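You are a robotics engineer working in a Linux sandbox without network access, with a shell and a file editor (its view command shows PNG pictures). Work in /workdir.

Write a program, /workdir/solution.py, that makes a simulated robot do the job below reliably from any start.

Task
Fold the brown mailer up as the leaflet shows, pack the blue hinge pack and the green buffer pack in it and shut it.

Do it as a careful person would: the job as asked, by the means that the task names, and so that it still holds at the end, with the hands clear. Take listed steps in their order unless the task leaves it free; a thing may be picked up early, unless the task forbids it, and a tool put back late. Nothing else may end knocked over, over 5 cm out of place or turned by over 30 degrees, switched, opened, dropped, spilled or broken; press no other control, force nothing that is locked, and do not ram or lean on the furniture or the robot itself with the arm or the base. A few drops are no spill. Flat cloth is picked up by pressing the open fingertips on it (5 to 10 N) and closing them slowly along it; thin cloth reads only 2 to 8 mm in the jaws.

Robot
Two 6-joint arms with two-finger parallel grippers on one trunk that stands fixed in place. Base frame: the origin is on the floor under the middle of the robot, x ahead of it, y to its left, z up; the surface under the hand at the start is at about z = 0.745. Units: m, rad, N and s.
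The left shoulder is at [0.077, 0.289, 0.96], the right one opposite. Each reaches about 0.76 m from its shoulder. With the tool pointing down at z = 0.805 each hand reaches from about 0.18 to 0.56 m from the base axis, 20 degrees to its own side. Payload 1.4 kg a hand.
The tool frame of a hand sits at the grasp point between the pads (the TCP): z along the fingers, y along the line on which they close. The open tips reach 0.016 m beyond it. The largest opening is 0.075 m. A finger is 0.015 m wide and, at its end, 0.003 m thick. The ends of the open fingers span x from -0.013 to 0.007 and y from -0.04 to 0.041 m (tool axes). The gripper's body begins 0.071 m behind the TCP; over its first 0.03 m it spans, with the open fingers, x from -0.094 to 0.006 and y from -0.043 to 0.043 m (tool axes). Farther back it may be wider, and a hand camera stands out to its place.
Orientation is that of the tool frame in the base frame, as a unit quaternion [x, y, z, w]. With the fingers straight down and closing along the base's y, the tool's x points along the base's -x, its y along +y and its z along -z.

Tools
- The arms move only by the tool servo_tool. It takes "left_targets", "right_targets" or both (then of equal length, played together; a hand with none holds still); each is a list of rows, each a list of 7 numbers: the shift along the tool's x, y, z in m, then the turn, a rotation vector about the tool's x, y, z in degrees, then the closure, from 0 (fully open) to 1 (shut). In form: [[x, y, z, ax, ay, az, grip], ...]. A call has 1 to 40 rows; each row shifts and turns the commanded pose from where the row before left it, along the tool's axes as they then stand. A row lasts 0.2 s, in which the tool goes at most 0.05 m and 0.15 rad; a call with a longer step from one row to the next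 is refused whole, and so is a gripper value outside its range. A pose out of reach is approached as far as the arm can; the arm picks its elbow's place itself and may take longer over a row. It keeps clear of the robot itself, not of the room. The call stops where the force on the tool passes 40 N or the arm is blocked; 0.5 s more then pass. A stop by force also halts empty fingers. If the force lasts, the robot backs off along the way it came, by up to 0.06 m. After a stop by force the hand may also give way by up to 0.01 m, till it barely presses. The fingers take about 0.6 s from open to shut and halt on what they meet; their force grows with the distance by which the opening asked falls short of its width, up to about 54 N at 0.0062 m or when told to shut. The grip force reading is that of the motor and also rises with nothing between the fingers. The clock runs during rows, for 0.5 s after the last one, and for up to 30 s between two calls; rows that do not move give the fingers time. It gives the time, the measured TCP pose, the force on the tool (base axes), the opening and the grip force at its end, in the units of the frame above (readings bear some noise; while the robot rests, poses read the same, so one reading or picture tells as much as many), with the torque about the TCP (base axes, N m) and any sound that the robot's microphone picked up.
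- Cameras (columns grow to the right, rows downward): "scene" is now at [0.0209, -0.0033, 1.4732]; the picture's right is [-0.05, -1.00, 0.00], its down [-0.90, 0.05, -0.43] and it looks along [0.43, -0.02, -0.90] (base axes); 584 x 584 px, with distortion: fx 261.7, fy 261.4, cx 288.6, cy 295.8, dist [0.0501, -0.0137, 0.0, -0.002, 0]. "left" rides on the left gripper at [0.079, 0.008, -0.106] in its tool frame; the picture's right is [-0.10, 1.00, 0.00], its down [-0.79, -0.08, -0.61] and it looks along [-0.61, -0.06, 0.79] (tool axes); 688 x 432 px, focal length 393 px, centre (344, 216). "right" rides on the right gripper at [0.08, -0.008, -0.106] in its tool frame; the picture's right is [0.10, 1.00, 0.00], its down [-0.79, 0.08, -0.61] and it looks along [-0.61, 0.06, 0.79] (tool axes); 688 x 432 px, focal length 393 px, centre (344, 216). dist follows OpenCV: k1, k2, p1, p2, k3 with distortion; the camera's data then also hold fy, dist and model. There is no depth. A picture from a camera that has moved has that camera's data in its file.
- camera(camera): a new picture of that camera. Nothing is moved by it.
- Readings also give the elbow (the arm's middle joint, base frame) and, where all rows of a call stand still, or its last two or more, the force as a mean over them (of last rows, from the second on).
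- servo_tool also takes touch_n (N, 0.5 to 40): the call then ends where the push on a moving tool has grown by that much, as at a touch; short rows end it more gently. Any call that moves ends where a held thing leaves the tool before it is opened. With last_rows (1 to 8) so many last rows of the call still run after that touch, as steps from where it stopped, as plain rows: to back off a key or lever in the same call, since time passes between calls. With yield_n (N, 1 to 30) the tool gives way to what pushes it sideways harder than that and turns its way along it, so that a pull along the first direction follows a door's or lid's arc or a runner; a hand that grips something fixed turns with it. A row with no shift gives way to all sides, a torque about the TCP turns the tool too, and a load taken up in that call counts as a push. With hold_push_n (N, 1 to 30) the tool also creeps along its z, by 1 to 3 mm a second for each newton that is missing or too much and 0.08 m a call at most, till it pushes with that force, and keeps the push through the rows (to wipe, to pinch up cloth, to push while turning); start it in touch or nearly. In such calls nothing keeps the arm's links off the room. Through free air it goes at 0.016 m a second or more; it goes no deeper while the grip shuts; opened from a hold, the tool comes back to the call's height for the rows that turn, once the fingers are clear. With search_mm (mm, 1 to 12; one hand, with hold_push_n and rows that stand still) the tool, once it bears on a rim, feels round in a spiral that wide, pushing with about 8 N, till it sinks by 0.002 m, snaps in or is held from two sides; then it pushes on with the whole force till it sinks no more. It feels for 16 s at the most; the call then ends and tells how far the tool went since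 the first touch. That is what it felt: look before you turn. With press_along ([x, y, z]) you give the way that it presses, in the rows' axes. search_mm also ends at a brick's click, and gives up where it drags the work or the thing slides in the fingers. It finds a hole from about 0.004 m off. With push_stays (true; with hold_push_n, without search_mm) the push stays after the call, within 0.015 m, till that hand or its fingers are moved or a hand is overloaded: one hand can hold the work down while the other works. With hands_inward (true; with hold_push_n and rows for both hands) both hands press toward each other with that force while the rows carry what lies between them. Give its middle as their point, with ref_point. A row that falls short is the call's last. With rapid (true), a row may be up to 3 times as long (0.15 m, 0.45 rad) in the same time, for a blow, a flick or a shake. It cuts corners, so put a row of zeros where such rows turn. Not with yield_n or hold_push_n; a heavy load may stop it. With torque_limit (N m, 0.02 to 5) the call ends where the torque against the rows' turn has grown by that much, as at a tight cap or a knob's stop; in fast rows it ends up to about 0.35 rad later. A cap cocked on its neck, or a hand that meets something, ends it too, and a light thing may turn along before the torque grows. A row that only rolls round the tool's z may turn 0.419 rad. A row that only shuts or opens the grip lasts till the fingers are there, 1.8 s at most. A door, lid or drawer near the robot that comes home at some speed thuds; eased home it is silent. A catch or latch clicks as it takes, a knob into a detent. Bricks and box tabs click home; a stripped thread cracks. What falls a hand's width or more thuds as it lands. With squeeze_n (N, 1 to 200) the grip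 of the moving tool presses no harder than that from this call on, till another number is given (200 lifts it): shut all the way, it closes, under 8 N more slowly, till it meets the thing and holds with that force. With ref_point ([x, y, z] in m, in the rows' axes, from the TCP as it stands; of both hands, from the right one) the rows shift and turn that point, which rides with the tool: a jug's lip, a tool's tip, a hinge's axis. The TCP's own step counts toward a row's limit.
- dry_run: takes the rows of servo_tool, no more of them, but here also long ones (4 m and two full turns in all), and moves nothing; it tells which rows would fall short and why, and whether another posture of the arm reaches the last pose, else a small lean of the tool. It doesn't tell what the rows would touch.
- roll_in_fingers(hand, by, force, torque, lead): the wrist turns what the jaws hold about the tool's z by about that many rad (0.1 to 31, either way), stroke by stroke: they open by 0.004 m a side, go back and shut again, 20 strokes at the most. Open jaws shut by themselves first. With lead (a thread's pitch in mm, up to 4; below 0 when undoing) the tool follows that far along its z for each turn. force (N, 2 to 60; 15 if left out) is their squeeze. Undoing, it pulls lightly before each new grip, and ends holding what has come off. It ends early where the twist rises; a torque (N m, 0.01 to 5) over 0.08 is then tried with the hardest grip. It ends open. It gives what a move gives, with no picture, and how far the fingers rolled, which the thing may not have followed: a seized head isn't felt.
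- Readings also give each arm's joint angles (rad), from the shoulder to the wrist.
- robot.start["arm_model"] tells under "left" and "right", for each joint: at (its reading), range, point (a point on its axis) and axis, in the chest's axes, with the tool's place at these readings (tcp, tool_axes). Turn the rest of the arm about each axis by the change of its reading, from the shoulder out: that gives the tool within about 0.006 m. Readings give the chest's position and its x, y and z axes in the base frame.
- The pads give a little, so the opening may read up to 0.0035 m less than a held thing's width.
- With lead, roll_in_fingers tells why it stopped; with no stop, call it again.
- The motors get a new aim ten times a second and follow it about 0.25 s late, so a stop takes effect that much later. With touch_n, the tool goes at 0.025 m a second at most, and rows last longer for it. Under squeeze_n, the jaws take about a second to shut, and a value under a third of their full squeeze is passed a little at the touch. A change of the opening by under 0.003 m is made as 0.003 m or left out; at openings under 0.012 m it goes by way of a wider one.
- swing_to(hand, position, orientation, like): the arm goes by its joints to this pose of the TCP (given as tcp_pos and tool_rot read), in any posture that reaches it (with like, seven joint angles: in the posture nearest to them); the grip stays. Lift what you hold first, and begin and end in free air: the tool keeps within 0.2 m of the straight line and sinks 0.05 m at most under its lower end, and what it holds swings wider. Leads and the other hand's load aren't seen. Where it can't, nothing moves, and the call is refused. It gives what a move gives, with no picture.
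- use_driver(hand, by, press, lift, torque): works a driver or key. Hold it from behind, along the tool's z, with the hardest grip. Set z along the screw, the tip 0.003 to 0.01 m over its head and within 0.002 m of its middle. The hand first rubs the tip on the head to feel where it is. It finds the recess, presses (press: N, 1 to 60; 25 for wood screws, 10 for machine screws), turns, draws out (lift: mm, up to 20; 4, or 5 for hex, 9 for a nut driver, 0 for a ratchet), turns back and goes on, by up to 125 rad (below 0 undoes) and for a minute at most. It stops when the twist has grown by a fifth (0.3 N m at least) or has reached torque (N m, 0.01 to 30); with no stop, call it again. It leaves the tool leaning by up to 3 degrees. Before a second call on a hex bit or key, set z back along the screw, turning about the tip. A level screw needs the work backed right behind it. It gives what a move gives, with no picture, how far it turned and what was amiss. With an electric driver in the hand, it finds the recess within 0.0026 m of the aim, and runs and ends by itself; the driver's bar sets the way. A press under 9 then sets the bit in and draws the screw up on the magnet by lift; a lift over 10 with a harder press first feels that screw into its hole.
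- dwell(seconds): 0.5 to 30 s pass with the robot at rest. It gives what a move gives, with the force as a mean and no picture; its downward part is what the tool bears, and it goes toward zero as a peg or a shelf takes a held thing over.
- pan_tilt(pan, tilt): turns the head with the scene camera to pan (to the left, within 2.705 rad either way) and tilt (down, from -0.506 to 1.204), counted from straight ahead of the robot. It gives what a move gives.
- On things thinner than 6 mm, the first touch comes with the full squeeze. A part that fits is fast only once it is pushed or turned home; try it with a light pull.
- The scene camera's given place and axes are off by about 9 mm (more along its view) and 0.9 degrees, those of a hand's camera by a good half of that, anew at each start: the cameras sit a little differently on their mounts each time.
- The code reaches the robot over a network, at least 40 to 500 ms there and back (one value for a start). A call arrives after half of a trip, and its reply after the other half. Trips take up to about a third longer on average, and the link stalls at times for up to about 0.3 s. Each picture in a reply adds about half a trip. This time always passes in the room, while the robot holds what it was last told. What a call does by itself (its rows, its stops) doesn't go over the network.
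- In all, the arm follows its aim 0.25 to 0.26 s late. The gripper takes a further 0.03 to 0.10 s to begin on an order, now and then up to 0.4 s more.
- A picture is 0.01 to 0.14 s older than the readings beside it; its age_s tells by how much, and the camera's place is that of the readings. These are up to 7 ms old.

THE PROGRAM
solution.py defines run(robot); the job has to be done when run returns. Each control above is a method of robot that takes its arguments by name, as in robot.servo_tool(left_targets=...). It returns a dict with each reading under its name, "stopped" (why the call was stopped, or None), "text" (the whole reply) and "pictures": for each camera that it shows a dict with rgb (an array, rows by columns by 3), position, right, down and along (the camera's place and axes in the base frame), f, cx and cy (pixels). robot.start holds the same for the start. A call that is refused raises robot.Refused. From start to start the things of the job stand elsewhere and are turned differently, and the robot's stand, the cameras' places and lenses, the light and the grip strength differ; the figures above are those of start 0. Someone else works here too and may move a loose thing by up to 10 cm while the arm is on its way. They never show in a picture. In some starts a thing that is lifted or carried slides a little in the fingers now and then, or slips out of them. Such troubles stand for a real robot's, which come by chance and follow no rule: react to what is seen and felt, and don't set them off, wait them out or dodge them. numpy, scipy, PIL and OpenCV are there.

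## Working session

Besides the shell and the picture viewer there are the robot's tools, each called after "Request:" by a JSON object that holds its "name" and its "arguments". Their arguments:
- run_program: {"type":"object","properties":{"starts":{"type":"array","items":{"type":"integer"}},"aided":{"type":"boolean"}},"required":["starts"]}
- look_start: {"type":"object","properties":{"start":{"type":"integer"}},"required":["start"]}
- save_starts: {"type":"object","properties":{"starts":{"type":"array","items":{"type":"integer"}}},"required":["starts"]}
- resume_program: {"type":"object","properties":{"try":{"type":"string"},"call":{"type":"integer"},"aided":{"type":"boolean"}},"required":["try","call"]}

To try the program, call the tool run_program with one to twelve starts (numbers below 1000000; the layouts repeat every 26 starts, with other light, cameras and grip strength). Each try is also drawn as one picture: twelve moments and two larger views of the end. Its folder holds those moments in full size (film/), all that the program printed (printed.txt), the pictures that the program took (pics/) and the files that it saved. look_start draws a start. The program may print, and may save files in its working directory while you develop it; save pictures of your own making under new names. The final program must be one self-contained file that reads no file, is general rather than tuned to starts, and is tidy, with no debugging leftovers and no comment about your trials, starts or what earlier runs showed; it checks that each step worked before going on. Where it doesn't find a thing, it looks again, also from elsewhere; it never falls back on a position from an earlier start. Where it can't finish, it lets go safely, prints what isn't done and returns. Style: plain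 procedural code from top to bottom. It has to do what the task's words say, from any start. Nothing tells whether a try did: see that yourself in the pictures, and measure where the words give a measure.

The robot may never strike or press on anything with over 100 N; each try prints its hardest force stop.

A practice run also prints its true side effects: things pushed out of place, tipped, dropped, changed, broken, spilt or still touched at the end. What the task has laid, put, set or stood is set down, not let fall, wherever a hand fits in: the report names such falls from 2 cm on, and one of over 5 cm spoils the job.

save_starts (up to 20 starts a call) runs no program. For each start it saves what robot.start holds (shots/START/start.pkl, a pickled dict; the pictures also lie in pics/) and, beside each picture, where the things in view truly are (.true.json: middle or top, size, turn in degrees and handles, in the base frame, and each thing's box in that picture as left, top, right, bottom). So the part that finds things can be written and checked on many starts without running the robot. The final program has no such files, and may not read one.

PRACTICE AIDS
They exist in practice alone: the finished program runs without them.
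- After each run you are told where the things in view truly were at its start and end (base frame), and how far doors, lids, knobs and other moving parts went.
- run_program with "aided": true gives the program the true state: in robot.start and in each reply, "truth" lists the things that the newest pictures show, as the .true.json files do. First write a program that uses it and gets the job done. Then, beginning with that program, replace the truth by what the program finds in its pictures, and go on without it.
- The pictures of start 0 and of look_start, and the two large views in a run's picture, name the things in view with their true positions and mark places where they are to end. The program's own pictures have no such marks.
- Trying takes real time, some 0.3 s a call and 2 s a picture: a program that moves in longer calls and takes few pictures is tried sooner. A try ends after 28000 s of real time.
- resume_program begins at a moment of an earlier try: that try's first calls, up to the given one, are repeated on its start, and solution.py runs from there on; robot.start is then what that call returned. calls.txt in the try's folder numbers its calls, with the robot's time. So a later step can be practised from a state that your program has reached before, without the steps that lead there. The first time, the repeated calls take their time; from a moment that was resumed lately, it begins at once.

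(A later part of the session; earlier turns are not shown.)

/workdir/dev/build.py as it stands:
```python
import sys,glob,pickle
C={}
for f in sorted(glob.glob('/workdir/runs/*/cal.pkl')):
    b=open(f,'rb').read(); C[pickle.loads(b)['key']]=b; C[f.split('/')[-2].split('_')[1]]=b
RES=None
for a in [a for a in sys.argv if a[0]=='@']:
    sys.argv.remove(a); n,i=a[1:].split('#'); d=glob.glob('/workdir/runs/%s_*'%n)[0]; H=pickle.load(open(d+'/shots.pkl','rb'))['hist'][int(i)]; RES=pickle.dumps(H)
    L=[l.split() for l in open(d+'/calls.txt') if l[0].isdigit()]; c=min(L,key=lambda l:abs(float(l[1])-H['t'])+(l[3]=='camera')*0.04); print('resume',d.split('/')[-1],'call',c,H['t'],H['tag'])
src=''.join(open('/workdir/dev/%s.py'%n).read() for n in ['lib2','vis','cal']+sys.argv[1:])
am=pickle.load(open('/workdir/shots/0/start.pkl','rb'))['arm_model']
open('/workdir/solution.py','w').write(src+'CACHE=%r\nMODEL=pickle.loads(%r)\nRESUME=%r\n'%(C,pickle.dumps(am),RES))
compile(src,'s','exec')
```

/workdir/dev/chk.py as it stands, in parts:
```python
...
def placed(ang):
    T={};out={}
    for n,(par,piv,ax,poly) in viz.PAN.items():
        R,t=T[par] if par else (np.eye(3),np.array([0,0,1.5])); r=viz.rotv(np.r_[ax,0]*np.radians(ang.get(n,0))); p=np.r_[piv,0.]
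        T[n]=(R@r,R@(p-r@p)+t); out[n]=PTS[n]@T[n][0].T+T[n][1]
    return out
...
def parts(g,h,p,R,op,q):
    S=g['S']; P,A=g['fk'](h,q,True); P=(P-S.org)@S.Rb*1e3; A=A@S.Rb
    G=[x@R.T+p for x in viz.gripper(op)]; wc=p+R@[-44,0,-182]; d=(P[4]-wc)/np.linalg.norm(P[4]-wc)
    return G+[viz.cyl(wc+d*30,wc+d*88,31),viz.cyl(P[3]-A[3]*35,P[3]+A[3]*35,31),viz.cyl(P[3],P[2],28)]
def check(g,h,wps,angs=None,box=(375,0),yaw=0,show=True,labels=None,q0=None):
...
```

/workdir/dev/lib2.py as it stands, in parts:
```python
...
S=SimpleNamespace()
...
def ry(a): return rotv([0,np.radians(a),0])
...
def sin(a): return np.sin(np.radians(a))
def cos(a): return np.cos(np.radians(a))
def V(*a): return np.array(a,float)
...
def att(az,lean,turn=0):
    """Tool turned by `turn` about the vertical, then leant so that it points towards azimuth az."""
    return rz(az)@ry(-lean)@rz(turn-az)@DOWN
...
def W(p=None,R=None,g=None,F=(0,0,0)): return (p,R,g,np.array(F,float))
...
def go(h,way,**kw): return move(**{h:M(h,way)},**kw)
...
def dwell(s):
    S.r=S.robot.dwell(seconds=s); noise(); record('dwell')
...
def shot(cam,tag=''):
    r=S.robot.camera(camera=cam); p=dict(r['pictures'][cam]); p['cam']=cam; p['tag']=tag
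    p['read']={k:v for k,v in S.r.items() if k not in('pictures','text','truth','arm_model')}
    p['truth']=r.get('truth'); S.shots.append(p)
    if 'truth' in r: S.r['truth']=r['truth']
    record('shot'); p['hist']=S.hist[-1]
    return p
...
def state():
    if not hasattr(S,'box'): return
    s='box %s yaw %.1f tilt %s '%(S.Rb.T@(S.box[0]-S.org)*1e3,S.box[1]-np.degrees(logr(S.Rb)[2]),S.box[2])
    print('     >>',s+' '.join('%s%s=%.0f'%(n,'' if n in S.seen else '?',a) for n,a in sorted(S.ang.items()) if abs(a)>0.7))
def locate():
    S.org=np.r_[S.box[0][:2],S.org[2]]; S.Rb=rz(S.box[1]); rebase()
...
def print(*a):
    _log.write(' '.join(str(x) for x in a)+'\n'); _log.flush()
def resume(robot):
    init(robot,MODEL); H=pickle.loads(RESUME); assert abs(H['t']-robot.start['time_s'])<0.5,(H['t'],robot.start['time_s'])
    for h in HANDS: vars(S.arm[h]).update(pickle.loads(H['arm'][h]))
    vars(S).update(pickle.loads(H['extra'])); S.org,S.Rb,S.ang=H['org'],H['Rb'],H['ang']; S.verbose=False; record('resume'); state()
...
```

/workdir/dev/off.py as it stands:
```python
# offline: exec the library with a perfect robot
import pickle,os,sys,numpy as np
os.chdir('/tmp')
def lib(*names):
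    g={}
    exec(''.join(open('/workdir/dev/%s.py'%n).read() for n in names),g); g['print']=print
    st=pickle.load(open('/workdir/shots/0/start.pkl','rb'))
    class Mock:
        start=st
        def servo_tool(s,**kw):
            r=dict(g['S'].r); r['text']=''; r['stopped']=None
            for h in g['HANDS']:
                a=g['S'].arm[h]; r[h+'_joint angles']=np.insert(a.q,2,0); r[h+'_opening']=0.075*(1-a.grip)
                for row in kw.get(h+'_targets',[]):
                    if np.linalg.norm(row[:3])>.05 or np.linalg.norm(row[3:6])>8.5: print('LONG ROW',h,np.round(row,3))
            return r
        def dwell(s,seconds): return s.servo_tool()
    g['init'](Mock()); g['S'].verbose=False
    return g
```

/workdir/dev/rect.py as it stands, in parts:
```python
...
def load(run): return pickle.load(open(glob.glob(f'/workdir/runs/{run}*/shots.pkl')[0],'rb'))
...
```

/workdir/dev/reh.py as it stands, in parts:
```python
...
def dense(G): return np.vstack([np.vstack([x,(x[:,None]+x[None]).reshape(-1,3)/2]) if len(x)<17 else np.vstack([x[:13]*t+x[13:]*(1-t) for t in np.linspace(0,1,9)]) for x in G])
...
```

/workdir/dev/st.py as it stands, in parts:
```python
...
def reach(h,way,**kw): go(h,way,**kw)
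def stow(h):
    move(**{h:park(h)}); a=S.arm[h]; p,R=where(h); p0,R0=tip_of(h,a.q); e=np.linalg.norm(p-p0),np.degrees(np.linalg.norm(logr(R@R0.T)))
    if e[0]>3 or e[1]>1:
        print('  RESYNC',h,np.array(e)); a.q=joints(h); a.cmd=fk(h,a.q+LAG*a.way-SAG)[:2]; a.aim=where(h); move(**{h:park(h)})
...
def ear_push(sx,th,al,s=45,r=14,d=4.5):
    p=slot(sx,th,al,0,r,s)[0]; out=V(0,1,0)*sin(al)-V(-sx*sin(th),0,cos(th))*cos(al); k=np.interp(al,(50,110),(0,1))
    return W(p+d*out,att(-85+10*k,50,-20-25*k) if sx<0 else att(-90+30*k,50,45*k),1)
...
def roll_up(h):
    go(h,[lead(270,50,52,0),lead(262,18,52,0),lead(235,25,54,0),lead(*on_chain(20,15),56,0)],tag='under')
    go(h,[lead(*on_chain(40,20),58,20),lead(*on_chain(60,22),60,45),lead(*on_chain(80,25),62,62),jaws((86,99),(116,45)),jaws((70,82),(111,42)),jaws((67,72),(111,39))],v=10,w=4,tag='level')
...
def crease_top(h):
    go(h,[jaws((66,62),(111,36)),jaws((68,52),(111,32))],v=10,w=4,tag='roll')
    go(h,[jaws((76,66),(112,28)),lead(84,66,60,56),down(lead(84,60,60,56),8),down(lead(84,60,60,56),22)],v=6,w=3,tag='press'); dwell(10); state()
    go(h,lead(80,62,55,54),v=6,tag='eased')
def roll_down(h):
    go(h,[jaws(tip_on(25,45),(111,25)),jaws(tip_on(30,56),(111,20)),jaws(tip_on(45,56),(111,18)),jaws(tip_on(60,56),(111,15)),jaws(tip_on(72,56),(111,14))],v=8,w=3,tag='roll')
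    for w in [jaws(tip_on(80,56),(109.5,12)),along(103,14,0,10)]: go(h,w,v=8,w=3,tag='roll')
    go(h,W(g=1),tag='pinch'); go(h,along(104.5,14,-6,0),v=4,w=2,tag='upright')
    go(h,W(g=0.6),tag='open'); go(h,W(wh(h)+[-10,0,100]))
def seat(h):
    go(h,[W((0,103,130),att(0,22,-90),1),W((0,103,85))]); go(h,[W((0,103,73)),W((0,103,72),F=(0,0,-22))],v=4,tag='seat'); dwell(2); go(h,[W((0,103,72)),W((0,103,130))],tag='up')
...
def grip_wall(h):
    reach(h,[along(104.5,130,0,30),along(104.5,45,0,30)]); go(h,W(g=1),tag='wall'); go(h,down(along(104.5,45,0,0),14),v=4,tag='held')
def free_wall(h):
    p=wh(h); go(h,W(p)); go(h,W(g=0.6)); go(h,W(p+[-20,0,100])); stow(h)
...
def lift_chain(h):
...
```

```bash
cd /workdir; R=031 dev/l.sh | head -80; R=032 dev/l.sh | head -60
```

```text
== /workdir/runs/031_start2
flick left (95 165) z0 0.5 err [0.4 20. -4.] | box=0 0 0 0 0 lbe=40
#12 ear free t=28 l at [96 144 94] err [0 -1 1] 0 F [-2 0 -1] op 75 | lbe=34
#16 pinch t=39 l at [110 136 24] err [1 0 0] 0 F [0 -1 -0] op 2 | box=0 0 1 0 0
#17 drag t=40 l at [47 136 24] err [2 0 1] 0 F [2 0 -2] op 2 | box=-62 1 1 0 0 | box=2 -0 1 0 0
#19 in t=43 l at [114 135 25] err [2 -1 2] 0 F [-4 0 2] op 29 | box=0 0 1 0 0
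#20 pinch t=44 l at [114 136 25] err [3 0 2] 1 F [-2 2 0] op 2 | box=-1 0 1 0 0
 IK short top left 6 [132.8 141.1 35.3] [0.3 4.] [7. 38.2 134.4 -29.6 29.5 -116.3]
#21 top t=54 l at [128 134 47] err [-5 -8 12] 6 F [0 2 5] op 2 | B=140 F=5 box=100 -9 6 -1 5 lbe=-12 | B=142 box=3 -9 5 -1 3
#23 tilted t=89 l at [85 140 52] err [6 -1 6] 1 F [-2 0 1] op 2 | B=66 F=1 box=12 -6 8 3 7 lbe=17
#26 around t=97 r at [-91 30 34] err [-2 0 -1] 0 F [-2 -1 1] op 75 | box=0 0 8 0 6
#27 closed t=98 r at [-86 31 38] err [4 1 4] 1 F [0 0 2] op 2 | F=38 box=1 -0 8 0 7 lO=2
#29 lowered t=100 l at [70 143 54] err [1 1 5] 0 F [2 2 3] op 2 | B=81 box=2 -0 10 0 7
#31 out t=102 l at [60 204 89] err [2 -1 2] 0 F [1 -1 -2] op 23 | B=79 box=2 -0 9 0 7 lbe=6
#33 top t=110 r at [-93 35 37] err [10 1 5] 3 F [-1 -2 2] op 2 | F=98 box=-30 3 4 -4 3
#34 back t=113 r at [-82 32 30] err [0 2 2] 0 F [0 0 -1] op 2 | B=77 F=57 box=2 2 2 -0 1 lO=0 | F=48 box=2 2 0 -0 0
#40 pressed t=128 r at [-40 40 34] err [-12 0 1] 2 F [-6 -2 5] op 0 | F=136 box=0 0 0 0 0 | lfe=-3 rfe=-3 | F=81 lfe=-1 rfe=-1
#50 ear t=167 l at [-32 79 25] err [2 2 1] 1 F [2 0 -1] op 0 | F=76 lfe=124
#53 free t=174 l at [-26 196 127] err [1 -1 3] 1 F [0 0 -1] op 0 | lfe=70
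#55 ear t=182 l at [37 77 28] err [0 0 1] 0 F [0 1 0] op 0 | B=74 lbe=130
#58 free t=190 l at [33 196 127] err [0 -1 2] 0 F [-1 0 -1] op 0 | lbe=74
#66 ear t=215 r at [-35 -128 92] err [2 -52 64] 2 F [1 1 0] op 0
#69 free t=224 r at [-27 -300 235] err [2 -47 50] 2 F [0 2 -0] op 0
#71 ear t=230 r at [2 -204 175] err [-36 -128 146] 10 F [1 0 1] op 0
 IK short free right 0 [-4.8 -324.1 278.4] [1.5 15.3] [-32.4 19. 81.7 86.3 42.3 -16.9]
#74 free t=238 r at [-5 -305 218] err [0 19 -60] 10 F [0 1 -1] op 0
 RESYNC right [72. 15.3]
flick left (0 248) z0 0.1 err [1.4 17.8 1.1] | lI=14 lO=13 lT=15
 STOP stopped in row 9 (right hand): the force on the tool passed its limit at 40 N (the readings are from after the stop); the commanded pose is now the measured one
#88 deep t=271 l at [11 196 50] err [0 0 0] 0 F [0 0 -0] op 74 | box=6 -23 0 -2 0 lI=4 lO=0 lT=11
#89 raised t=274 l at [-2 75 99] err [4 0 8] 1 F [-1 2 -1] op 74
#91 clear t=281 l at [-2 250 86] err [4 0 6] 1 F [1 1 1] op 0 | box=7 -23 0 -2 0
#92 under t=283 l at [-1 153 40] err [5 -2 8] 1 F [-2 2 -0] op 0
#93 roll t=284 l at [-1 137 48] err [5 -1 8] 2 F [-1 1 0] op 0
#94 roll t=285 l at [0 121 54] err [6 -1 9] 2 F [-1 1 0] op 0
#95 roll t=290 l at [-4 110 82] err [2 0 7] 1 F [1 0 0] op 62
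#96 roll t=291 l at [0 96 83] err [6 0 11] 2 F [0 1 -1] op 65
#97 roll t=293 l at [0 86 72] err [6 0 10] 2 F [0 0 -2] op 62
#98 roll t=294 l at [-1 84 59] err [5 0 10] 2 F [-1 1 0] op 59
#99 roll t=295 l at [-1 87 48] err [5 0 10] 2 F [-1 0 0] op 49
#100 roll t=296 l at [-1 95 37] err [5 0 8] 1 F [-2 2 1] op 35
#101 roll t=298 l at [-1 103 32] err [5 -1 9] 1 F [-2 2 0] op 22
#102 pinch t=298 l at [5 103 35] err [11 -1 12] 2 F [0 1 0] op 2 | F=74 box=-10 -15 0 -12 0 lfe=76
#104 open t=300 l at [5 103 34] err [11 -1 11] 2 F [-1 1 -0] op 30 | lfe=70
#105 up t=301 l at [-31 103 135] err [4 0 10] 2 F [0 1 -1] op 30
== /workdir/runs/032_start2
flick left (95 165) z0 0.0 err [0.5 20.9 -4.4] | box=0 0 0 0 0 lbe=39
#12 ear free t=28 l at [98 145 96] err [3 0 3] 0 F [5 -1 -0] op 75 | lbe=34
#16 pinch t=38 l at [108 136 23] err [0 0 -0] 0 F [-1 1 -0] op 2
#17 drag t=40 l at [47 137 24] err [2 1 0] 0 F [1 1 -2] op 2 | box=-61 1 1 0 0 | box=2 1 1 0 0
#19 in t=43 l at [115 135 26] err [3 -1 2] 0 F [-4 0 2] op 29 | box=0 0 1 0 0
#20 pinch t=44 l at [114 135 25] err [3 -1 1] 0 F [-2 0 0] op 2 | box=-1 -1 1 0 0
 IK short top left 6 [132.8 141.1 35.3] [0.3 4.1] [6.8 38.2 134.5 -29.7 29.5 -116.3]
#21 top t=54 l at [128 134 47] err [-5 -7 12] 6 F [0 2 5] op 2 | B=141 F=5 box=100 -9 6 -1 5 lbe=-11 | box=3 -9 5 -1 4
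#23 tilted t=89 l at [85 139 54] err [5 -2 7] 2 F [0 0 1] op 2 | B=66 F=1 box=12 -8 8 3 6 lbe=16
#26 around t=97 r at [-92 30 34] err [-2 0 -1] 0 F [-1 -2 1] op 75 | box=0 0 8 0 6
#27 closed t=98 r at [-87 31 38] err [3 1 3] 1 F [-2 -1 2] op 2 | F=40 box=3 -0 7 0 5
#29 lowered t=100 l at [72 143 55] err [3 2 6] 0 F [1 3 3] op 2 | B=80 box=4 -0 8 0 5 lO=2
#31 out t=102 l at [59 204 88] err [1 -1 0] 0 F [0 0 -2] op 23 | box=4 1 7 0 6 lbe=6
#33 top t=110 r at [-70 35 38] err [10 1 5] 3 F [-2 -4 1] op 2 | B=78 F=100 box=-7 2 2 -3 2 lO=0
#34 back t=113 r at [-81 32 30] err [2 2 4] 1 F [1 1 0] op 2 | F=57 box=5 2 0 -0 0 | F=49
#40 pressed t=128 r at [-40 40 34] err [-13 0 1] 2 F [-8 -2 5] op 0 | F=136 box=0 0 0 0 0 | lfe=-3 rfe=-3 | F=81 lfe=-1 rfe=-1
#50 ear t=167 l at [-33 81 24] err [2 4 -1] 1 F [1 1 -1] op 0 | F=76 lfe=123
#53 free t=175 l at [-27 198 125] err [2 0 2] 1 F [1 -1 -0] op 0 | lfe=70
#55 ear t=182 l at [34 78 26] err [-2 2 -0] 1 F [-1 2 1] op 0 | B=75 lbe=130
#58 free t=190 l at [34 197 126] err [1 0 2] 0 F [2 1 -1] op 0 | lbe=73
#66 ear t=216 r at [-34 -80 27] err [3 -3 -0] 1 F [3 -1 -1] op 0 | rfe=126
#69 free t=223 r at [-32 -199 126] err [0 -1 0] 1 F [0 0 -0] op 0 | rfe=72
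#71 ear t=231 r at [36 -76 26] err [-2 1 -2] 0 F [-3 0 1] op 0 | rbe=131
#74 free t=239 r at [31 -199 123] err [-1 0 -1] 0 F [0 0 -2] op 0 | rbe=74
flick left (0 248) z0 -0.2 err [-0.5 19.8 1.7] | lI=13 lO=14 lT=14
#87 deep t=271 l at [-6 143 81] err [0 1 -0] 1 F [2 0 0] op 74 | lI=0 lO=2 lT=-1
#88 raised t=273 l at [-5 84 87] err [1 2 1] 0 F [-2 2 0] op 58
#90 clear t=281 l at [-9 252 78] err [-3 2 -2] 1 F [0 0 -0] op 0
#91 under t=283 l at [-6 155 32] err [0 0 0] 0 F [-1 1 -1] op 0
#92 roll t=284 l at [-6 138 42] err [0 0 2] 0 F [-2 2 0] op 0
#93 roll t=285 l at [-6 122 46] err [0 0 1] 0 F [0 1 -0] op 0
#94 roll t=289 l at [-8 112 74] err [-2 1 0] 1 F [0 0 1] op 62
#95 roll t=291 l at [-4 96 75] err [2 0 4] 1 F [0 1 -2] op 65
#96 roll t=292 l at [-5 87 65] err [1 0 4] 1 F [0 0 -1] op 62
#97 roll t=294 l at [-4 85 51] err [2 1 2] 1 F [-1 1 1] op 59
#98 roll t=295 l at [-1 88 42] err [5 0 4] 1 F [-1 1 1] op 49
#99 roll t=296 l at [-1 95 34] err [5 0 5] 1 F [-1 1 1] op 35 | F=74 lfe=68
#100 roll t=297 l at [-1 105 28] err [5 1 5] 1 F [0 2 1] op 22
#101 pinch t=298 l at [-2 106 28] err [4 2 4] 1 F [-1 1 1] op 0
#103 open t=299 l at [-2 106 28] err [4 2 4] 1 F [0 1 -0] op 30 | lfe=66
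#104 up t=300 l at [-42 106 121] err [0 0 3] 0 F [-2 2 -1] op 30 | F=71 lfe=64
```

```bash
cd /workdir; python3 - <<'E'
import sys; sys.path.insert(0,'/workdir/dev')
import off,chk,reh
g=off.lib('lib2','vis','cal','st'); W=g['W']
ang=dict(F=88,B=88,rO=90,rT=90,rI=90,rfe=90,rbe=90,lfe=70,lbe=70)
for sx,n in ((-1,'lfe'),(1,'lbe')):
    L=[(50,45,20),(80,45,20),(100,45,20),(120,45,20),(140,45,22),(158,45,24)]
    chk.check(g,'left',[g['ear_push'](sx,88,*t) for t in L],[dict(ang,**{n:max(t[0],70)}) for t in L],box=(408,0))
E
```

```text
0 [-36. 137.  23.] err 0 0 q [  5.  36. 121.  11.  41.  -9.] z fing 19 body 43 plate 106 {'lfe': '10tip', 'lO': '11tip', 'lW': '4f3'}
1 [-24. 117.  23.] err 0 0 q [ 10.  33. 125.   0.  44. -13.] z fing 18 body 37 plate 116 {'Lid': '11f3', 'lfe': '-1tip', 'lO': '10tip', 'lW': '2f3'}
2 [-22. 102.  23.] err 0 0 q [ 14.  31. 128.  -8.  47. -16.] z fing 18 body 29 plate 120 {'base': '10tip', 'Lid': '9f3', 'lfe': '-1tip', 'lbe': '11f1', 'lO': '10tip', 'lW': '3f3'}
3 [-26.  86.  23.] err 0 0 q [ 17.  30. 131. -13.  50. -16.] z fing 18 body 26 plate 118 {'base': '9tip', 'Lid': '6f3', 'lfe': '0tip', 'lW': '5f3'}
4 [-35.  73.  25.] err 0 0 q [ 20.  29. 133. -16.  51. -13.] z fing 19 body 28 plate 109 {'base': '10tip', 'F': '2f3', 'Lid': '7f3', 'lfe': '-1tip', 'lW': '10f3'}
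5 [-46.  65.  26.] err 0 0 q [ 22.  28. 135. -18.  52. -11.] z fing 21 body 29 plate 97 {'base': '12tip', 'F': '-6f3', 'Lid': '9f3', 'lfe': '-6f2'}
0 [ 36. 137.  23.] err 0 0 q [ 3. 53. 91. 33. 40.  5.] z fing 20 body 41 plate 188 {'lbe': '10tip'}
1 [ 24. 117.  23.] err 0 0 q [  5.  43. 114.   0.  44.  37.] z fing 20 body 33 plate 147 {'lbe': '-1tip'}
2 [ 22. 102.  23.] err 0 0 q [  8.  40. 125. -18.  50.  58.] z fing 20 body 27 plate 134 {'lfe': '8f1', 'lbe': '-0tip'}
3 [26. 86. 23.] err 0 0 q [ 11.  40. 128. -26.  55.  68.] z fing 19 body 24 plate 135 {'base': '12tip', 'lfe': '1f3', 'lbe': '0tip'}
4 [35. 73. 25.] err 0 0 q [ 13.  41. 126. -25.  56.  70.] z fing 21 body 26 plate 144 {'B': '12f1', 'lfe': '0f4', 'lbe': '-0tip', 'lW': '2rail'}
5 [46. 65. 26.] err 0 0 q [ 14.  42. 122. -24.  56.  71.] z fing 23 body 28 plate 155 {'B': '1f1', 'lfe': '3rail', 'lbe': '-1tip', 'lW': '-8rail'}
```

```bash
cd /workdir; cat > dev/p1.py <<'E'
import sys; sys.path.insert(0,'/workdir/dev')
import off,chk,plan,itertools,numpy as np
from scipy.spatial import cKDTree
import reh
g=off.lib('lib2','vis','cal','st'); W=g['W']; S=g['S']; att=g['att']; V=g['V']; sin=g['sin']; cos=g['cos']
base=dict(F=88,B=88,rO=90,rT=90,rI=90,rfe=90,rbe=90,lfe=70,lbe=70)
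def G(h,w,op,box):
    S.org=np.array([*box,745])/1e3; S.Rb=np.eye(3); p,R,_,_=g['M'](h,w); q,e=g['solve'](h,np.array(p,float),R,g['QMID'].copy()); return chk.parts(g,h,np.array(p,float),R,op,q),e
from scipy.spatial import ConvexHull
boxes=((408,-75),(408,125))
oth={b:cKDTree(reh.dense(G('right',g['along'](104.5,45,0,0),8,b)[0])) for b in boxes}
for sx,n in ((-1,'lfe'),(1,'lbe')):
    res=[]
    steps=[]
    for al in (70,110,160):
        pl=chk.placed(dict(base,**{n:al,('lbe' if sx<0 else 'lfe'):(70 if sx<0 else 92)})); p=g['ear_push'](sx,88,al,48,48)[0]
        steps.append((p,np.vstack([v[::3] for k,v in pl.items() if k!=n]),pl[n][::2]))
    for az,lean,turn in itertools.product((-110,-90,-70,-50,-30,-10),(15,25,35,45),(-110,-90,-70,-45,-20,0,30,60,90)):
        c=h=w=999; E=0
        for b in boxes:
            for p,P,Pw in steps:
                A,e=G('left',W(p,att(az,lean,turn)),0,b); E=max(E,*e)
                for i,a in enumerate(A):
                    if i in (0,5): continue
                    Eq=ConvexHull(a).equations; c=min(c,(P@Eq[:,:3].T+Eq[:,3]).max(1).min()-1.5)
                    if i not in (1,6): w=min(w,(Pw@Eq[:,:3].T+Eq[:,3]).max(1).min()-1.5)
                h=min(h,oth[b].query(reh.dense(A))[0].min())
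                if c<3: break
            if c<3: break
        res.append((round(min(c,w+5,h-25)-E*3),az,lean,turn,round(c),round(w),round(h),round(E)))
    print(n); [print(r) for r in sorted(res)[::-1][:8]]
E
time python3 dev/p1.py
```

```text
lfe
(10, -90, 35, -110, 10, 11, 74, 0)
(10, -90, 25, -110, 10, 15, 62, 0)
(9, -90, 35, -90, 9, 11, 82, 0)
(9, -90, 15, -110, 9, 19, 38, 0)
(8, -70, 15, 60, 8, 18, 73, 0)
(8, -70, 15, -90, 9, 19, 33, 0)
(8, -90, 35, 60, 8, 12, 103, 0)
(8, -90, 25, 60, 8, 16, 84, 0)
lbe
(15, -30, 35, -90, 15, 28, 43, 0)
(13, -30, 35, -110, 13, 29, 47, 0)
(12, -50, 45, -90, 12, 21, 75, 0)
(12, -50, 45, -110, 12, 22, 76, 0)
(11, -30, 45, -90, 11, 30, 58, 0)
(8, -30, 45, -70, 8, 31, 54, 0)
(7, -10, 45, 60, 7, 33, 41, 0)
(7, -30, 45, -110, 7, 31, 55, 0)
real	0m28.447s
user	0m49.874s
sys	0m6.307s
```

```bash
cd /workdir; cat >> dev/st.py <<'E'
def ear_again(h,sx,top=158,wait=8):
    R=att(-90,30,-95) if sx<0 else att(-42,40,-90); P=lambda al:W(ear_push(sx,88,al,46,40)[0],R,1)
    reach(h,[W(P(35)[0]+[0,20,70],R,1),P(35)]); go(h,[P(a) for a in (55,75,95,115,135,top)],v=12,tag='ear'); dwell(wait)
    go(h,[P(a) for a in (140,120,100,75)]+[W(P(70)[0]+[0,20,70])],v=15,tag='free')
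E
cat > dev/e14.py <<'E'
def main(robot):
    resume(robot); h='right'; o='left'; shot('scene'); locate(); grip_wall(o); shot('scene'); locate()
    ear_again(h,-1); ear_again(h,1); shot('scene'); locate()
    lift_chain(h); roll_up(h); crease_top(h); roll_down(h); stow(h); free_wall(o); shot('scene'); locate(); seat(h); stow(h); shot('scene'); state()
E
python3 dev/build.py st e14 @042#13
```

```text
resume 042_start2 call ['172', '446.9', 's', 'servo_tool'] 446.9 
```

Request:
{"name": "resume_program", "arguments": {"try": "042_start2", "call": 172, "aided": true}}

```text
start 2: the program ran to its end; ended at 598 s after 56 calls; force stops 0; side effects: none; picture: runs/045_start2/film.png
truly, at the start (base frame, m): brown mailer middle [0.375, -0.025, 0.746], turned -90.0 degrees; blue hinge pack middle [0.44, 0.312, 0.755], turned 83.0 degrees; brown mailer inside top [0.379, -0.025, 0.748], turned -90.0 degrees; green buffer pack middle [0.389, -0.379, 0.754], turned -79.0 degrees; brown mailer left front ear middle [0.276, 0.11, 0.746], turned to -0.0 degrees (shut 90.0, open 0.0); brown mailer right front ear middle [0.276, -0.16, 0.746], turned to -0.0 degrees (shut 90.0, open 0.0); brown mailer front wall middle [0.275, -0.025, 0.746], turned to 0.0 degrees (shut 90.0, open 0.0); brown mailer left outer wall middle [0.375, 0.117, 0.746], turned to 0.0 degrees (shut 90.0, open 0.0); brown mailer right outer wall middle [0.375, -0.167, 0.746], turned to 0.0 degrees (shut 90.0, open 0.0); brown mailer right wall top middle [0.375, -0.205, 0.746], turned to 0.0 degrees (shut 90.0, open 0.0); brown mailer left wall top middle [0.375, 0.155, 0.746], turned to 0.0 degrees (shut 90.0, open 0.0); brown mailer right inner wall middle [0.375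, -0.242, 0.746], turned to 0.0 degrees (shut 90.0, open 0.0); brown mailer left inner wall middle [0.375, 0.192, 0.746], turned to 0.0 degrees (shut 90.0, open 0.0); brown mailer right back ear middle [0.474, -0.16, 0.746], turned to 0.0 degrees (shut 90.0, open 0.0); brown mailer left back ear middle [0.474, 0.11, 0.746], turned to 0.0 degrees (shut 90.0, open 0.0); brown mailer back wall middle [0.476, -0.025, 0.746], turned to -0.0 degrees (shut 90.0, open 0.0)
truly, at the end (base frame, m): brown mailer middle [0.406, -0.043, 0.746], turned -91.0 degrees; blue hinge pack middle [0.439, 0.317, 0.755], turned 82.0 degrees; brown mailer inside top [0.41, -0.043, 0.748], turned -91.0 degrees; green buffer pack middle [0.393, -0.338, 0.754], turned -79.0 degrees; brown mailer right wall top middle [0.404, -0.149, 0.815], turned to 89.8 degrees (shut 90.0, open 0.0); brown mailer right lid wing middle [0.474, -0.167, 0.881], turned to 0.0 degrees (shut 90.0, open 0.0); brown mailer right front ear middle [0.368, -0.148, 0.78], turned to 89.7 degrees (shut 90.0, open 0.0); brown mailer right outer wall middle [0.404, -0.152, 0.781], turned to 89.6 degrees (shut 90.0, open 0.0); brown mailer right inner wall middle [0.405, -0.145, 0.781], turned to 89.6 degrees (shut 90.0, open 0.0); brown mailer right back ear middle [0.441, -0.149, 0.78], turned to 89.6 degrees (shut 90.0, open 0.0); brown mailer left lid wing middle [0.478, 0.078, 0.881], turned to -1.3 degrees (shut 90.0, open 0.0); brown mailer left wall top middle [0.408, 0.062, 0.814], turned to 91.5 degrees (shut 90.0, open 0.0); brown mailer left front ear middle [0.371, 0.062, 0.78], turned to 89.6 degrees (shut 90.0, open 0.0); brown mailer left outer wall middle [0.408, 0.065, 0.781], turned to 89.6 degrees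 (shut 90.0, open 0.0); brown mailer left inner wall middle [0.408, 0.058, 0.781], turned to 87.9 degrees (shut 90.0, open 0.0); brown mailer front wall middle [0.339, -0.042, 0.78], turned to 89.2 degrees (shut 90.0, open 0.0)
truly, parts that move: brown mailer left front ear turns from 90 (shut) to 0 (open) degrees: -0 at the start, -0 to 90 on the way, 89.6 at the end; brown mailer right front ear turns from 90 (shut) to 0 (open) degrees: -0 at the start, -0 to 159.6 on the way, 89.7 at the end; brown mailer front wall turns from 90 (shut) to 0 (open) degrees: 0 at the start, 0 to 89.2 on the way, 89.2 at the end; brown mailer left outer wall turns from 90 (shut) to 0 (open) degrees: 0 at the start, 0 to 90.4 on the way, 89.6 at the end; brown mailer right outer wall turns from 90 (shut) to 0 (open) degrees: 0 at the start, 0 to 90.4 on the way, 89.6 at the end; brown mailer right wall top turns from 90 (shut) to 0 (open) degrees: 0 at the start, 0 to 96 on the way, 89.8 at the end; brown mailer left wall top turns from 90 (shut) to 0 (open) degrees: 0 at the start, 0 to 92.7 on the way, 91.5 at the end; brown mailer right inner wall turns from 90 (shut) to 0 (open) degrees: 0 at the start, 0 to 109.6 on the way, 89.6 at the end
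```

```bash
cd /workdir; dev/l.sh
```

```text
== /workdir/runs/045_start2
#3 wall t=453 l at [-16 105 45] err [-2 0 -0] 0 F [0 0 2] op 9 | box=0 0 1 0 0
#4 held t=454 l at [-18 105 43] err [-4 0 -2] 1 F [2 -1 15] op 9
#7 ear t=463 r at [-47 -66 41] err [0 -2 -1] 1 F [2 -1 -0] op 0 | rfe=159
#9 free t=475 r at [-27 -144 113] err [-1 1 0] 0 F [-2 0 -0] op 0 | rfe=95
#11 ear t=480 r at [40 -66 36] err [-7 -2 -6] 1 F [-2 -2 1] op 0 | rbe=151
#13 free t=492 r at [26 -144 114] err [0 1 1] 0 F [2 1 -1] op 0 | rbe=90
flick right (0 248) z0 1.1 err [-0.3 -22.9 -3.3] | box=-0 2 0 0 0 rI=13 rO=8 rT=14
#21 bent t=506 r at [0 -199 66] err [0 -21 -0] 5 F [0 -5 2] op 31 | rI=20 rO=0 rT=38
#23 free t=511 r at [-1 -261 73] err [-1 -2 -2] 1 F [2 1 -0] op 31 | rI=7 rT=17
#24 scoop t=514 r at [-13 -205 32] err [1 0 3] 1 F [0 -2 1] op 60
#25 pinch t=516 r at [-15 -205 28] err [-1 0 -0] 0 F [1 -1 -1] op 2 | box=-0 2 1 0 0 rO=6 rT=21
#26 raised t=519 r at [-15 -129 107] err [-1 -9 -4] 2 F [-2 -3 -0] op 2 | box=-0 1 2 0 1 rO=68 rT=17
#28 lowered t=528 r at [-15 -186 74] err [-1 0 -4] 0 F [1 1 0] op 2 | box=-0 1 3 0 1 rI=4 rO=35 rT=12
#30 clear t=531 r at [-15 -271 87] err [-1 -1 -3] 0 F [0 2 1] op 0 | box=0 0 1 0 0
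#31 under t=533 r at [-17 -203 42] err [-3 1 -1] 1 F [1 -1 1] op 0
#32 level t=538 r at [-12 -88 60] err [2 1 4] 2 F [-1 -2 2] op 56 | box=-0 1 0 0 0 rI=18 rO=90 rT=68
#33 roll t=539 r at [-9 -88 48] err [5 2 6] 2 F [0 -2 3] op 47 | box=1 1 0 0 0 rT=96
#34 press t=544 r at [-14 -102 32] err [0 -4 -4] 2 F [1 1 22] op 57 | rI=80 rO=81 rT=44 rfe=91 | box=-0 1 0 0 0 rI=78 rT=48 rfe=89
#36 eased t=556 r at [-11 -97 40] err [3 -1 0] 1 F [0 -2 -0] op 53 | box=-0 1 1 0 0 rI=60 rO=83 rT=63
#37 roll t=561 r at [-12 -94 18] err [2 3 2] 1 F [-1 0 -0] op 29 | rI=79 rO=89 rT=82
#38 roll t=562 r at [-12 -97 17] err [2 2 3] 1 F [1 1 2] op 20 | box=1 1 0 0 0 rI=89 rT=80
#39 roll t=564 r at [-12 -102 17] err [2 1 3] 1 F [-1 -2 4] op 10 | rI=110 rT=69
#40 pinch t=564 r at [-11 -102 17] err [3 1 3] 1 F [0 0 2] op 8 | box=-0 1 0 0 0 rI=108 rT=72
#41 upright t=566 r at [-12 -103 19] err [2 2 5] 2 F [-3 -6 5] op 9 | box=1 1 2 0 1 rI=105 rT=75
#42 open t=567 r at [-17 -102 12] err [-3 3 -2] 1 F [-1 -1 0] op 30 | box=1 1 0 0 0
 RESYNC right [3.5 0.5]
 TEXT ['heard: click click']
#52 seat t=588 r at [-8 -103 69] err [-8 0 -3] 2 F [-1 0 23] op 0 | B=89 box=0 0 0 0 0 rI=90 rT=90
#54 up t=593 r at [0 -101 133] err [0 2 3] 1 F [1 1 -1] op 0
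```

```bash
cd /workdir; python3 - <<'E'
import json,glob
for i in range(26):
    f=glob.glob('shots/%d/pics/000_scene.true.json'%i)
    if not f: continue
    T={t['name']:t for t in json.load(open(f[0]))['things']}
    print(i,T['brown mailer']['centre'][:2],*[(T[n]['centre'][:2],T[n]['yaw']) if n in T else None for n in ('blue hinge pack','green buffer pack')])
E
cat > dev/lid.py <<'E'
def lid_frame(L): return ry(-L),V(66.5,0,70)
def on_lid(L,p,R,g=None,F=(0,0,0)):
    """p and R are given with the lid upright, p from the middle of its hinge."""
    Q,o=lid_frame(L); return W(o+Q@V(*p),Q@R,g,Q@V(*F))
def tuck_pose(K,g=None,y=62,r=32,L=0,lean=75):
    Q=ry(-K); return on_lid(L,V(0,y,128)+Q@V(0,0,r),Q@att(-90,lean,-90),g)
def wing_pose(w,g=None,r=32,s=78,lean=62): return on_lid(0,V(-r*sin(w),97+r*cos(w),s),att(w-90,lean,w-90),g)
def wing_push(w,L=0,r=38,s=82,gap=42,F=0):
    return on_lid(L,V(-r*sin(w)+2*cos(w)+gap/2,97+r*cos(w)+2*sin(w),s),att(-90,60,-90),1-gap/75,(0,-F,0))
def straddle(L,K,d=32,e=32,y=0,slack=0):
    """One fingertip d mm down the tuck flap, the other e mm back on the lid."""
    Q,o=lid_frame(L); a=o+Q@(V(0,0,128)+ry(-K)@V(1.5,0,d)); b=o+Q@V(1.5+slack,0,128-e); u=b-a
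    return W((a+b)/2+[0,y,0],att(0,np.degrees(np.arctan2(u[2],u[0])),-90),1-np.linalg.norm(u)/75)
E
python3 - <<'E'
import sys; sys.path.insert(0,'/workdir/dev')
import off,chk,reh
g=off.lib('lib2','vis','cal','st','lid'); W=g['W']
ang=dict(F=89,B=90,rO=90,rT=90,rI=90,rfe=90,rbe=90,lO=90,lT=90,lI=90,lfe=90,lbe=90)
for box in ((408,-75),(408,125)):
  print(box,'tuck'); Ks=(0,40,80,115)
  chk.check(g,'left',[g['tuck_pose'](k,1) for k in Ks],[dict(ang,Tuck=k) for k in Ks],box=box)
  print('wing'); Ks=(0,45,70,95)
  chk.check(g,'left',[g['wing_pose'](k,1) for k in Ks],[dict(ang,Tuck=60,lW=k) for k in Ks],box=box)
  print('push'); Ks=((45,0),(90,0),(115,0),(115,30),(110,56))
  chk.check(g,'left',[g['wing_push'](*k) for k in Ks],[dict(ang,Tuck=60,lW=k[0],Lid=k[1]) for k in Ks],box=box)
  print('straddle'); Ks=((55,60),(55,90),(57,112),(72,108))
  chk.check(g,'left',[g['straddle'](*k) for k in Ks],[dict(ang,Tuck=k[1],lW=90,rW=90,Lid=k[0]) for k in Ks],box=box)
E
```

```text
0 [0.325, -0.025] ([0.34, 0.326], 123.0) ([0.307, -0.35], -103.0)
1 [0.425, -0.025] ([0.486, 0.331], 13.0) ([0.475, -0.371], -74.0)
2 [0.375, -0.025] ([0.44, 0.312], 83.0) ([0.389, -0.379], -79.0)
3 [0.375, 0.025] ([0.428, 0.361], -105.0) ([0.412, -0.336], -91.0)
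4 [0.325, 0.075] ([0.386, 0.435], -170.0) ([0.31, -0.275], -87.0)
5 [0.292, 0.075] ([0.351, 0.436], 17.0) ([0.305, -0.242], -79.0)
6 [0.375, -0.075] ([0.377, 0.276], -119.0) ([0.406, -0.422], -82.0)
7 [0.425, 0.025] ([0.427, 0.366], -179.0) ([0.433, -0.329], -121.0)
8 [0.375, -0.025] ([0.415, 0.324], 0.0) ([0.36, -0.349], -101.0)
9 [0.425, -0.025] ([0.4, 0.334], 59.0) ([0.457, -0.368], -97.0)
10 [0.375, -0.025] ([0.356, 0.336], -169.0) ([0.397, -0.375], -105.0)
11 [0.375, 0.025] ([0.356, 0.391], -23.0) ([0.392, -0.323], -87.0)
12 [0.325, 0.125] ([0.307, 0.475], 52.0) ([0.338, -0.23], -95.0)
13 [0.425, 0.125] ([0.457, 0.447], -93.0) ([0.494, -0.211], -84.0)
14 [0.375, 0.125] ([0.38, 0.464], -99.0) ([0.441, -0.23], -80.0)
15 [0.375, -0.025] ([0.433, 0.336], 71.0) ([0.415, -0.382], -94.0)
16 [0.375, 0.075] ([0.38, 0.419], -84.0) ([0.415, -0.283], -57.0)
17 [0.425, 0.025] ([0.436, 0.375], -176.0) ([0.492, -0.32], -96.0)
18 [0.375, 0.075] ([0.37, 0.433], -120.0) ([0.399, -0.286], -96.0)
19 [0.325, 0.025] ([0.331, 0.387], 91.0) ([0.36, -0.304], -89.0)
20 [0.425, -0.025] ([0.471, 0.326], -110.0) ([0.493, -0.383], -87.0)
21 [0.375, 0.025] ([0.369, 0.388], 45.0) ([0.391, -0.333], -66.0)
22 [0.375, -0.075] ([0.362, 0.272], -14.0) ([0.387, -0.427], -90.0)
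23 [0.375, -0.025] ([0.37, 0.329], -101.0) ([0.371, -0.362], -90.0)
24 [0.375, 0.125] ([0.383, 0.48], -74.0) ([0.447, -0.239], -84.0)
25 [0.375, 0.075] ([0.426, 0.423], 173.0) ([0.407, -0.275], -79.0)
(408, -75) tuck
0 [ 66.  62. 230.] err 0 0 q [ 20.  28.  95.   6.  25. -36.] z fing 224 body 167 plate 226 {'Tuck': '-2tip'}
1 [ 46.  62. 223.] err 0 0 q [ 24.  17. 124. -30.  35. -58.] z fing 214 body 162 plate 165 {'Tuck': '-2tip'}
2 [ 35.  62. 204.] err 0 0 q [ 27.  28. 139. -73.  42. -83.] z fing 180 body 162 plate 89 {'Tuck': '-2tip'}
3 [ 37.  62. 184.] err 0 7 q [  25.   41.  136.  -86.   38. -115.] z fing 113 body 94 plate 97 {'Tuck': '-2f1'}
wing
0 [ 66. 129. 148.] err 0 0 q [ 14.  33.  93.  29.  31. -61.] z fing 143 body 118 plate 241 {'lW': '-2tip'}
1 [ 44. 120. 148.] err 0 0 q [ 28.  12. 132. -25.  75.  -8.] z fing 143 body 118 plate 152 {'lW': '-2tip'}
2 [ 36. 108. 148.] err 0 0 q [ 41.  13. 131. -25. 108.  10.] z fing 143 body 118 plate 114 {'Tuck': '10f2', 'lW': '-2tip'}
3 [ 35.  94. 148.] err 0 0 q [ 50.  21. 116.  -4. 137.  34.] z fing 143 body 118 plate 108 {'Tuck': '-3f3', 'lW': '-2f1'}
push
0 [ 62. 125. 152.] err 0 0 q [ 16.  32.  93.  30.  33. -61.] z fing 147 body 127 plate 241 {'lW': '-3tip'}
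1 [ 50.  99. 152.] err 0 0 q [ 19.  30.  97.  23.  35. -55.] z fing 147 body 127 plate 223 {'Lid': '2tip', 'lW': '-2tip'}
2 [ 52.  83. 152.] err 0 0 q [ 21.  31.  95.  21.  36. -52.] z fing 147 body 127 plate 223 {'Lid': '5tip', 'Tuck': '5f2', 'lW': '-2tip'}
3 [ 13.  83. 134.] err 0 0 q [ 28.  17. 132. -24.  50. -58.] z fing 117 body 102 plate 136 {'Lid': '5tip', 'Tuck': '5f2', 'lW': '-2tip'}
4 [-10.  86. 103.] err 0 0 q [ 34.  29. 151. -72.  61. -69.] z fing 80 body 72 plate 49 {'Lid': '4tip', 'Tuck': '4f1', 'lO': '8tip', 'lT': '8tip', 'lI': '8tip', 'lW': '-2tip'}
straddle
0 [-40.   0. 129.] err 1 7 q [ 52.  64.  26.  86.  86. -38.] z fing 126 body 208 plate 160 {'Lid': '-0tip', 'Tuck': '-0tip'}
1 [-35.   0. 122.] err 0 0 q [ 56.  59.  39.  76.  98. -34.] z fing 118 body 196 plate 149 {'Lid': '-0tip', 'Tuck': '-0tip'}
2 [-31.   0. 116.] err 0 0 q [ 60.  49.  62.  57. 110. -33.] z fing 107 body 175 plate 128 {'Lid': '-0tip', 'Tuck': '-0tip'}
3 [-41.   0.  89.] err 0 0 q [ 64.  45.  80.  37. 122. -31.] z fing 76 body 130 plate 91 {'F': '9tip', 'Lid': '-0tip', 'Tuck': '-0tip'}
(408, 125) tuck
0 [ 66.  62. 230.] err 0 2 q [  -7.   38.   73.   86.   16. -108.] z fing 224 body 167 plate 259 {'Tuck': '-2tip'}
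1 [ 46.  62. 223.] err 0 2 q [  -9.   15.  114.   37.   12. -116.] z fing 214 body 162 plate 184 {'Tuck': '-2tip'}
2 [ 35.  62. 204.] err 0 0 q [ -10.   17.  144.  -43.    5. -108.] z fing 180 body 162 plate 110 {'Tuck': '-2tip'}
3 [ 37.  62. 184.] err 0 7 q [ -10.   38.  144.  -86.    4. -116.] z fing 113 body 94 plate 93 {'Tuck': '-2f1'}
wing
0 [ 66. 129. 148.] err 0 0 q [ -13.   46.   72.   85.   31. -116.] z fing 143 body 118 plate 222 {'lW': '-2tip'}
1 [ 44. 120. 148.] err 0 0 q [ -9.   5. 137. -10.  45. -32.] z fing 143 body 118 plate 152 {'lW': '-2tip'}
2 [ 36. 108. 148.] err 0 0 q [  4.  -4. 150. -27.  76.  -8.] z fing 143 body 118 plate 114 {'Tuck': '10f2', 'lW': '-2tip'}
3 [ 35.  94. 148.] err 0 0 q [ 21.  -2. 148. -25. 113.  13.] z fing 143 body 118 plate 108 {'Tuck': '-3f3', 'lW': '-2f1'}
push
0 [ 62. 125. 152.] err 0 0 q [ -12.   43.   75.   82.   32. -113.] z fing 147 body 127 plate 232 {'lW': '-3tip'}
1 [ 50.  99. 152.] err 0 0 q [  -9.   37.   84.   74.   31. -107.] z fing 147 body 127 plate 242 {'Lid': '2tip', 'lW': '-2tip'}
2 [ 52.  83. 152.] err 0 0 q [  -6.   36.   85.   70.   31. -102.] z fing 147 body 127 plate 244 {'Lid': '5tip', 'Tuck': '5f2', 'lW': '-2tip'}
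3 [ 13.  83. 134.] err 0 0 q [  -8.   13.  128.   23.   27. -106.] z fing 117 body 102 plate 156 {'Lid': '5tip', 'Tuck': '5f2', 'lW': '-2tip'}
4 [-10.  86. 103.] err 0 0 q [ -11.   17.  156.  -33.   21. -108.] z fing 80 body 72 plate 80 {'Lid': '4tip', 'Tuck': '4f1', 'lO': '8tip', 'lT': '8tip', 'lI': '8tip', 'lW': '-2tip'}
straddle
0 [-40.   0. 129.] err 0 0 q [ 34.  30.  88.  67.  87. -56.] z fing 126 body 208 plate 160 {'Lid': '-0tip', 'Tuck': '-0tip'}
1 [-35.   0. 122.] err 0 0 q [ 38.  20. 104.  48.  96. -53.] z fing 118 body 196 plate 149 {'Lid': '-0tip', 'Tuck': '-0tip'}
2 [-31.   0. 116.] err 0 0 q [ 42.  14. 117.  31. 105. -51.] z fing 107 body 175 plate 128 {'Lid': '-0tip', 'Tuck': '-0tip'}
3 [-41.   0.  89.] err 0 0 q [ 48.  13. 133.   8. 116. -48.] z fing 76 body 130 plate 91 {'F': '9tip', 'Lid': '-0tip', 'Tuck': '-0tip'}
```

```bash
cd /workdir; python3 - <<'E'
import sys; sys.path.insert(0,'/workdir/dev')
import off,chk,reh,numpy as np
g=off.lib('lib2','vis','cal','st','lid'); W=g['W']; V=g['V']; ry=g['ry']; att=g['att']
print(np.degrees(g['S'].arm['left'].lim).T)
ang=dict(F=89,B=90,rO=90,rT=90,rI=90,rfe=90,rbe=90,lO=90,lT=90,lI=90,lfe=90,lbe=90)
box=(420,0)
for lean,turn,y in ((55,-90,62),(35,-90,62),(65,90,62),(50,90,62),(35,90,62)):
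    print(lean,turn); Ks=(0,50,90,120,140)
    chk.check(g,'left',[g['on_lid'](0,V(0,y,128)+ry(-k)@V(0,0,32),ry(-k)@att(-90,lean,turn),1) for k in Ks],[dict(ang,Tuck=k) for k in Ks],box=box)
E
```

```text
[[-146.3  -86.3    3.7  -86.3    3.7 -116.3]
 [ 171.3  116.3  173.3   86.3  176.3  116.3]]
55 -90
0 [ 66.  62. 230.] err 0 0 q [ 15.  33.  70.  57.  38. -65.] z fing 225 body 218 plate 282 {'Tuck': '-2tip'}
1 [ 42.  62. 219.] err 0 0 q [ 21.   4. 132. -19.  53. -73.] z fing 213 body 195 plate 169 {'Tuck': '-2tip'}
2 [ 34.  62. 198.] err 0 2 q [ 24.  27. 152. -86.  59. -91.] z fing 171 body 153 plate 61 {'Tuck': '-2tip'}
3 [ 39.  62. 182.] err 1 21 q [  19.   34.  148.  -86.   47. -116.] z fing 96 body 75 plate 69 {'F': '8rail', 'Tuck': '-2tip', 'lfe': '9rail', 'lO': '9rail', 'lT': '6rail', 'lI': '6rail'}
4 [ 46.  62. 173.] err 3 37 q [  15.   39.  142.  -86.   37. -116.] z fing 61 body 27 plate 94 {'base': '11f3', 'F': '5f3', 'Lid': '9tip', 'Tuck': '-2f1', 'lfe': '3rail', 'lbe': '1rail', 'lO': '-7rail', 'lT': '-11rail', 'lI': '-11rail', 'lW': '7rail'}
35 -90
0 [ 66.  62. 230.] err 0 0 q [ 22.  42.  47.  77.  58. -64.] z fing 227 body 270 plate 263 {'Tuck': '-2tip'}
1 [ 42.  62. 219.] err 0 0 q [ 32.   2. 128.  -7.  81. -70.] z fing 214 body 226 plate 167 {'Tuck': '-2tip'}
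2 [ 34.  62. 198.] err 0 2 q [ 38.  26. 152. -86.  93. -90.] z fing 171 body 153 plate 56 {'Tuck': '-2tip'}
3 [ 39.  62. 182.] err 2 30 q [  35.   30.  151.  -86.   88. -105.] z fing 98 body 57 plate 46 {'F': '6rail', 'Tuck': '-2tip'}
4 [ 46.  62. 173.] err 3 46 q [  28.   33.  150.  -86.   72. -116.] z fing 63 body -1 plate 52 {'base': '12motor', 'F': '-13motor', 'Lid': '10tip', 'Tuck': '-2f1', 'lfe': '-29motor', 'lbe': '6rail', 'lO': '-29motor', 'lT': '-29motor', 'lI': '-29motor'}
65 90
0 [ 66.  62. 230.] err 0 0 q [  7.  36.  89.  40.  26. 107.] z fing 173 body 180 plate 236 {'Tuck': '-2tip', 'lW': '3f3'}
1 [ 42.  62. 219.] err 0 0 q [  8.  25. 122. -26.  32. 100.] z fing 162 body 152 plate 176 {'Tuck': '-2tip', 'lW': '-3f3'}
2 [ 34.  62. 198.] err 0 0 q [  9.  37. 131. -78.  34.  90.] z fing 171 body 153 plate 146 {'Tuck': '-2tip', 'lW': '-3f3'}
3 [ 39.  62. 182.] err 0 9 q [  8.  41. 128. -86.  30.  68.] z fing 138 body 90 plate 160 {'Lid': '8f1', 'Tuck': '-2tip', 'lW': '-7f4'}
4 [ 46.  62. 173.] err 1 15 q [  8.  43. 124. -86.  25.  51.] z fing 125 body 47 plate 162 {'Lid': '3f1', 'Tuck': '-2tip', 'lW': '-10f4'}
50 90
0 [ 66.  62. 230.] err 0 0 q [  9.  35.  80.  55.  41. 104.] z fing 200 body 211 plate 261 {'Tuck': '-2tip'}
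1 [ 42.  62. 219.] err 0 0 q [ 12.  15. 128. -20.  49. 100.] z fing 180 body 172 plate 163 {'Tuck': '-2tip'}
2 [ 34.  62. 198.] err 0 0 q [ 13.  33. 142. -85.  53.  90.] z fing 171 body 153 plate 102 {'Tuck': '-2tip', 'lW': '10f3'}
3 [ 39.  62. 182.] err 1 17 q [ 11.  36. 137. -86.  44.  67.] z fing 130 body 81 plate 123 {'Tuck': '-2tip', 'lW': '-0f3'}
4 [ 46.  62. 173.] err 1 26 q [  9.  40. 131. -86.  35.  51.] z fing 112 body 32 plate 148 {'F': '-4cam', 'Lid': '8tip', 'Tuck': '-2tip', 'lfe': '-13cam', 'lO': '-15cam', 'lT': '-12cam', 'lI': '-10cam', 'lW': '-5f3'}
35 90
0 [ 66.  62. 230.] err 0 0 q [ 13.  36.  69.  67.  56. 106.] z fing 226 body 244 plate 279 {'Tuck': '-2tip'}
1 [ 42.  62. 219.] err 0 0 q [ 18.   6. 130. -12.  69. 102.] z fing 199 body 193 plate 170 {'Tuck': '-2tip'}
2 [ 34.  62. 198.] err 0 2 q [ 20.  28. 150. -86.  75.  89.] z fing 171 body 153 plate 67 {'Tuck': '-2tip'}
3 [ 39.  62. 182.] err 2 25 q [ 16.  31. 145. -86.  63.  69.] z fing 123 body 77 plate 84 {'Tuck': '-2tip'}
4 [ 46.  62. 173.] err 2 37 q [ 12.  36. 138. -86.  48.  54.] z fing 101 body 27 plate 119 {'F': '-10cam', 'Lid': '10tip', 'Tuck': '-2f1', 'lfe': '-1mnt', 'lbe': '11rail', 'lO': '-2mnt', 'lT': '-5mnt', 'lI': '-5mnt', 'lW': '6f4'}
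```

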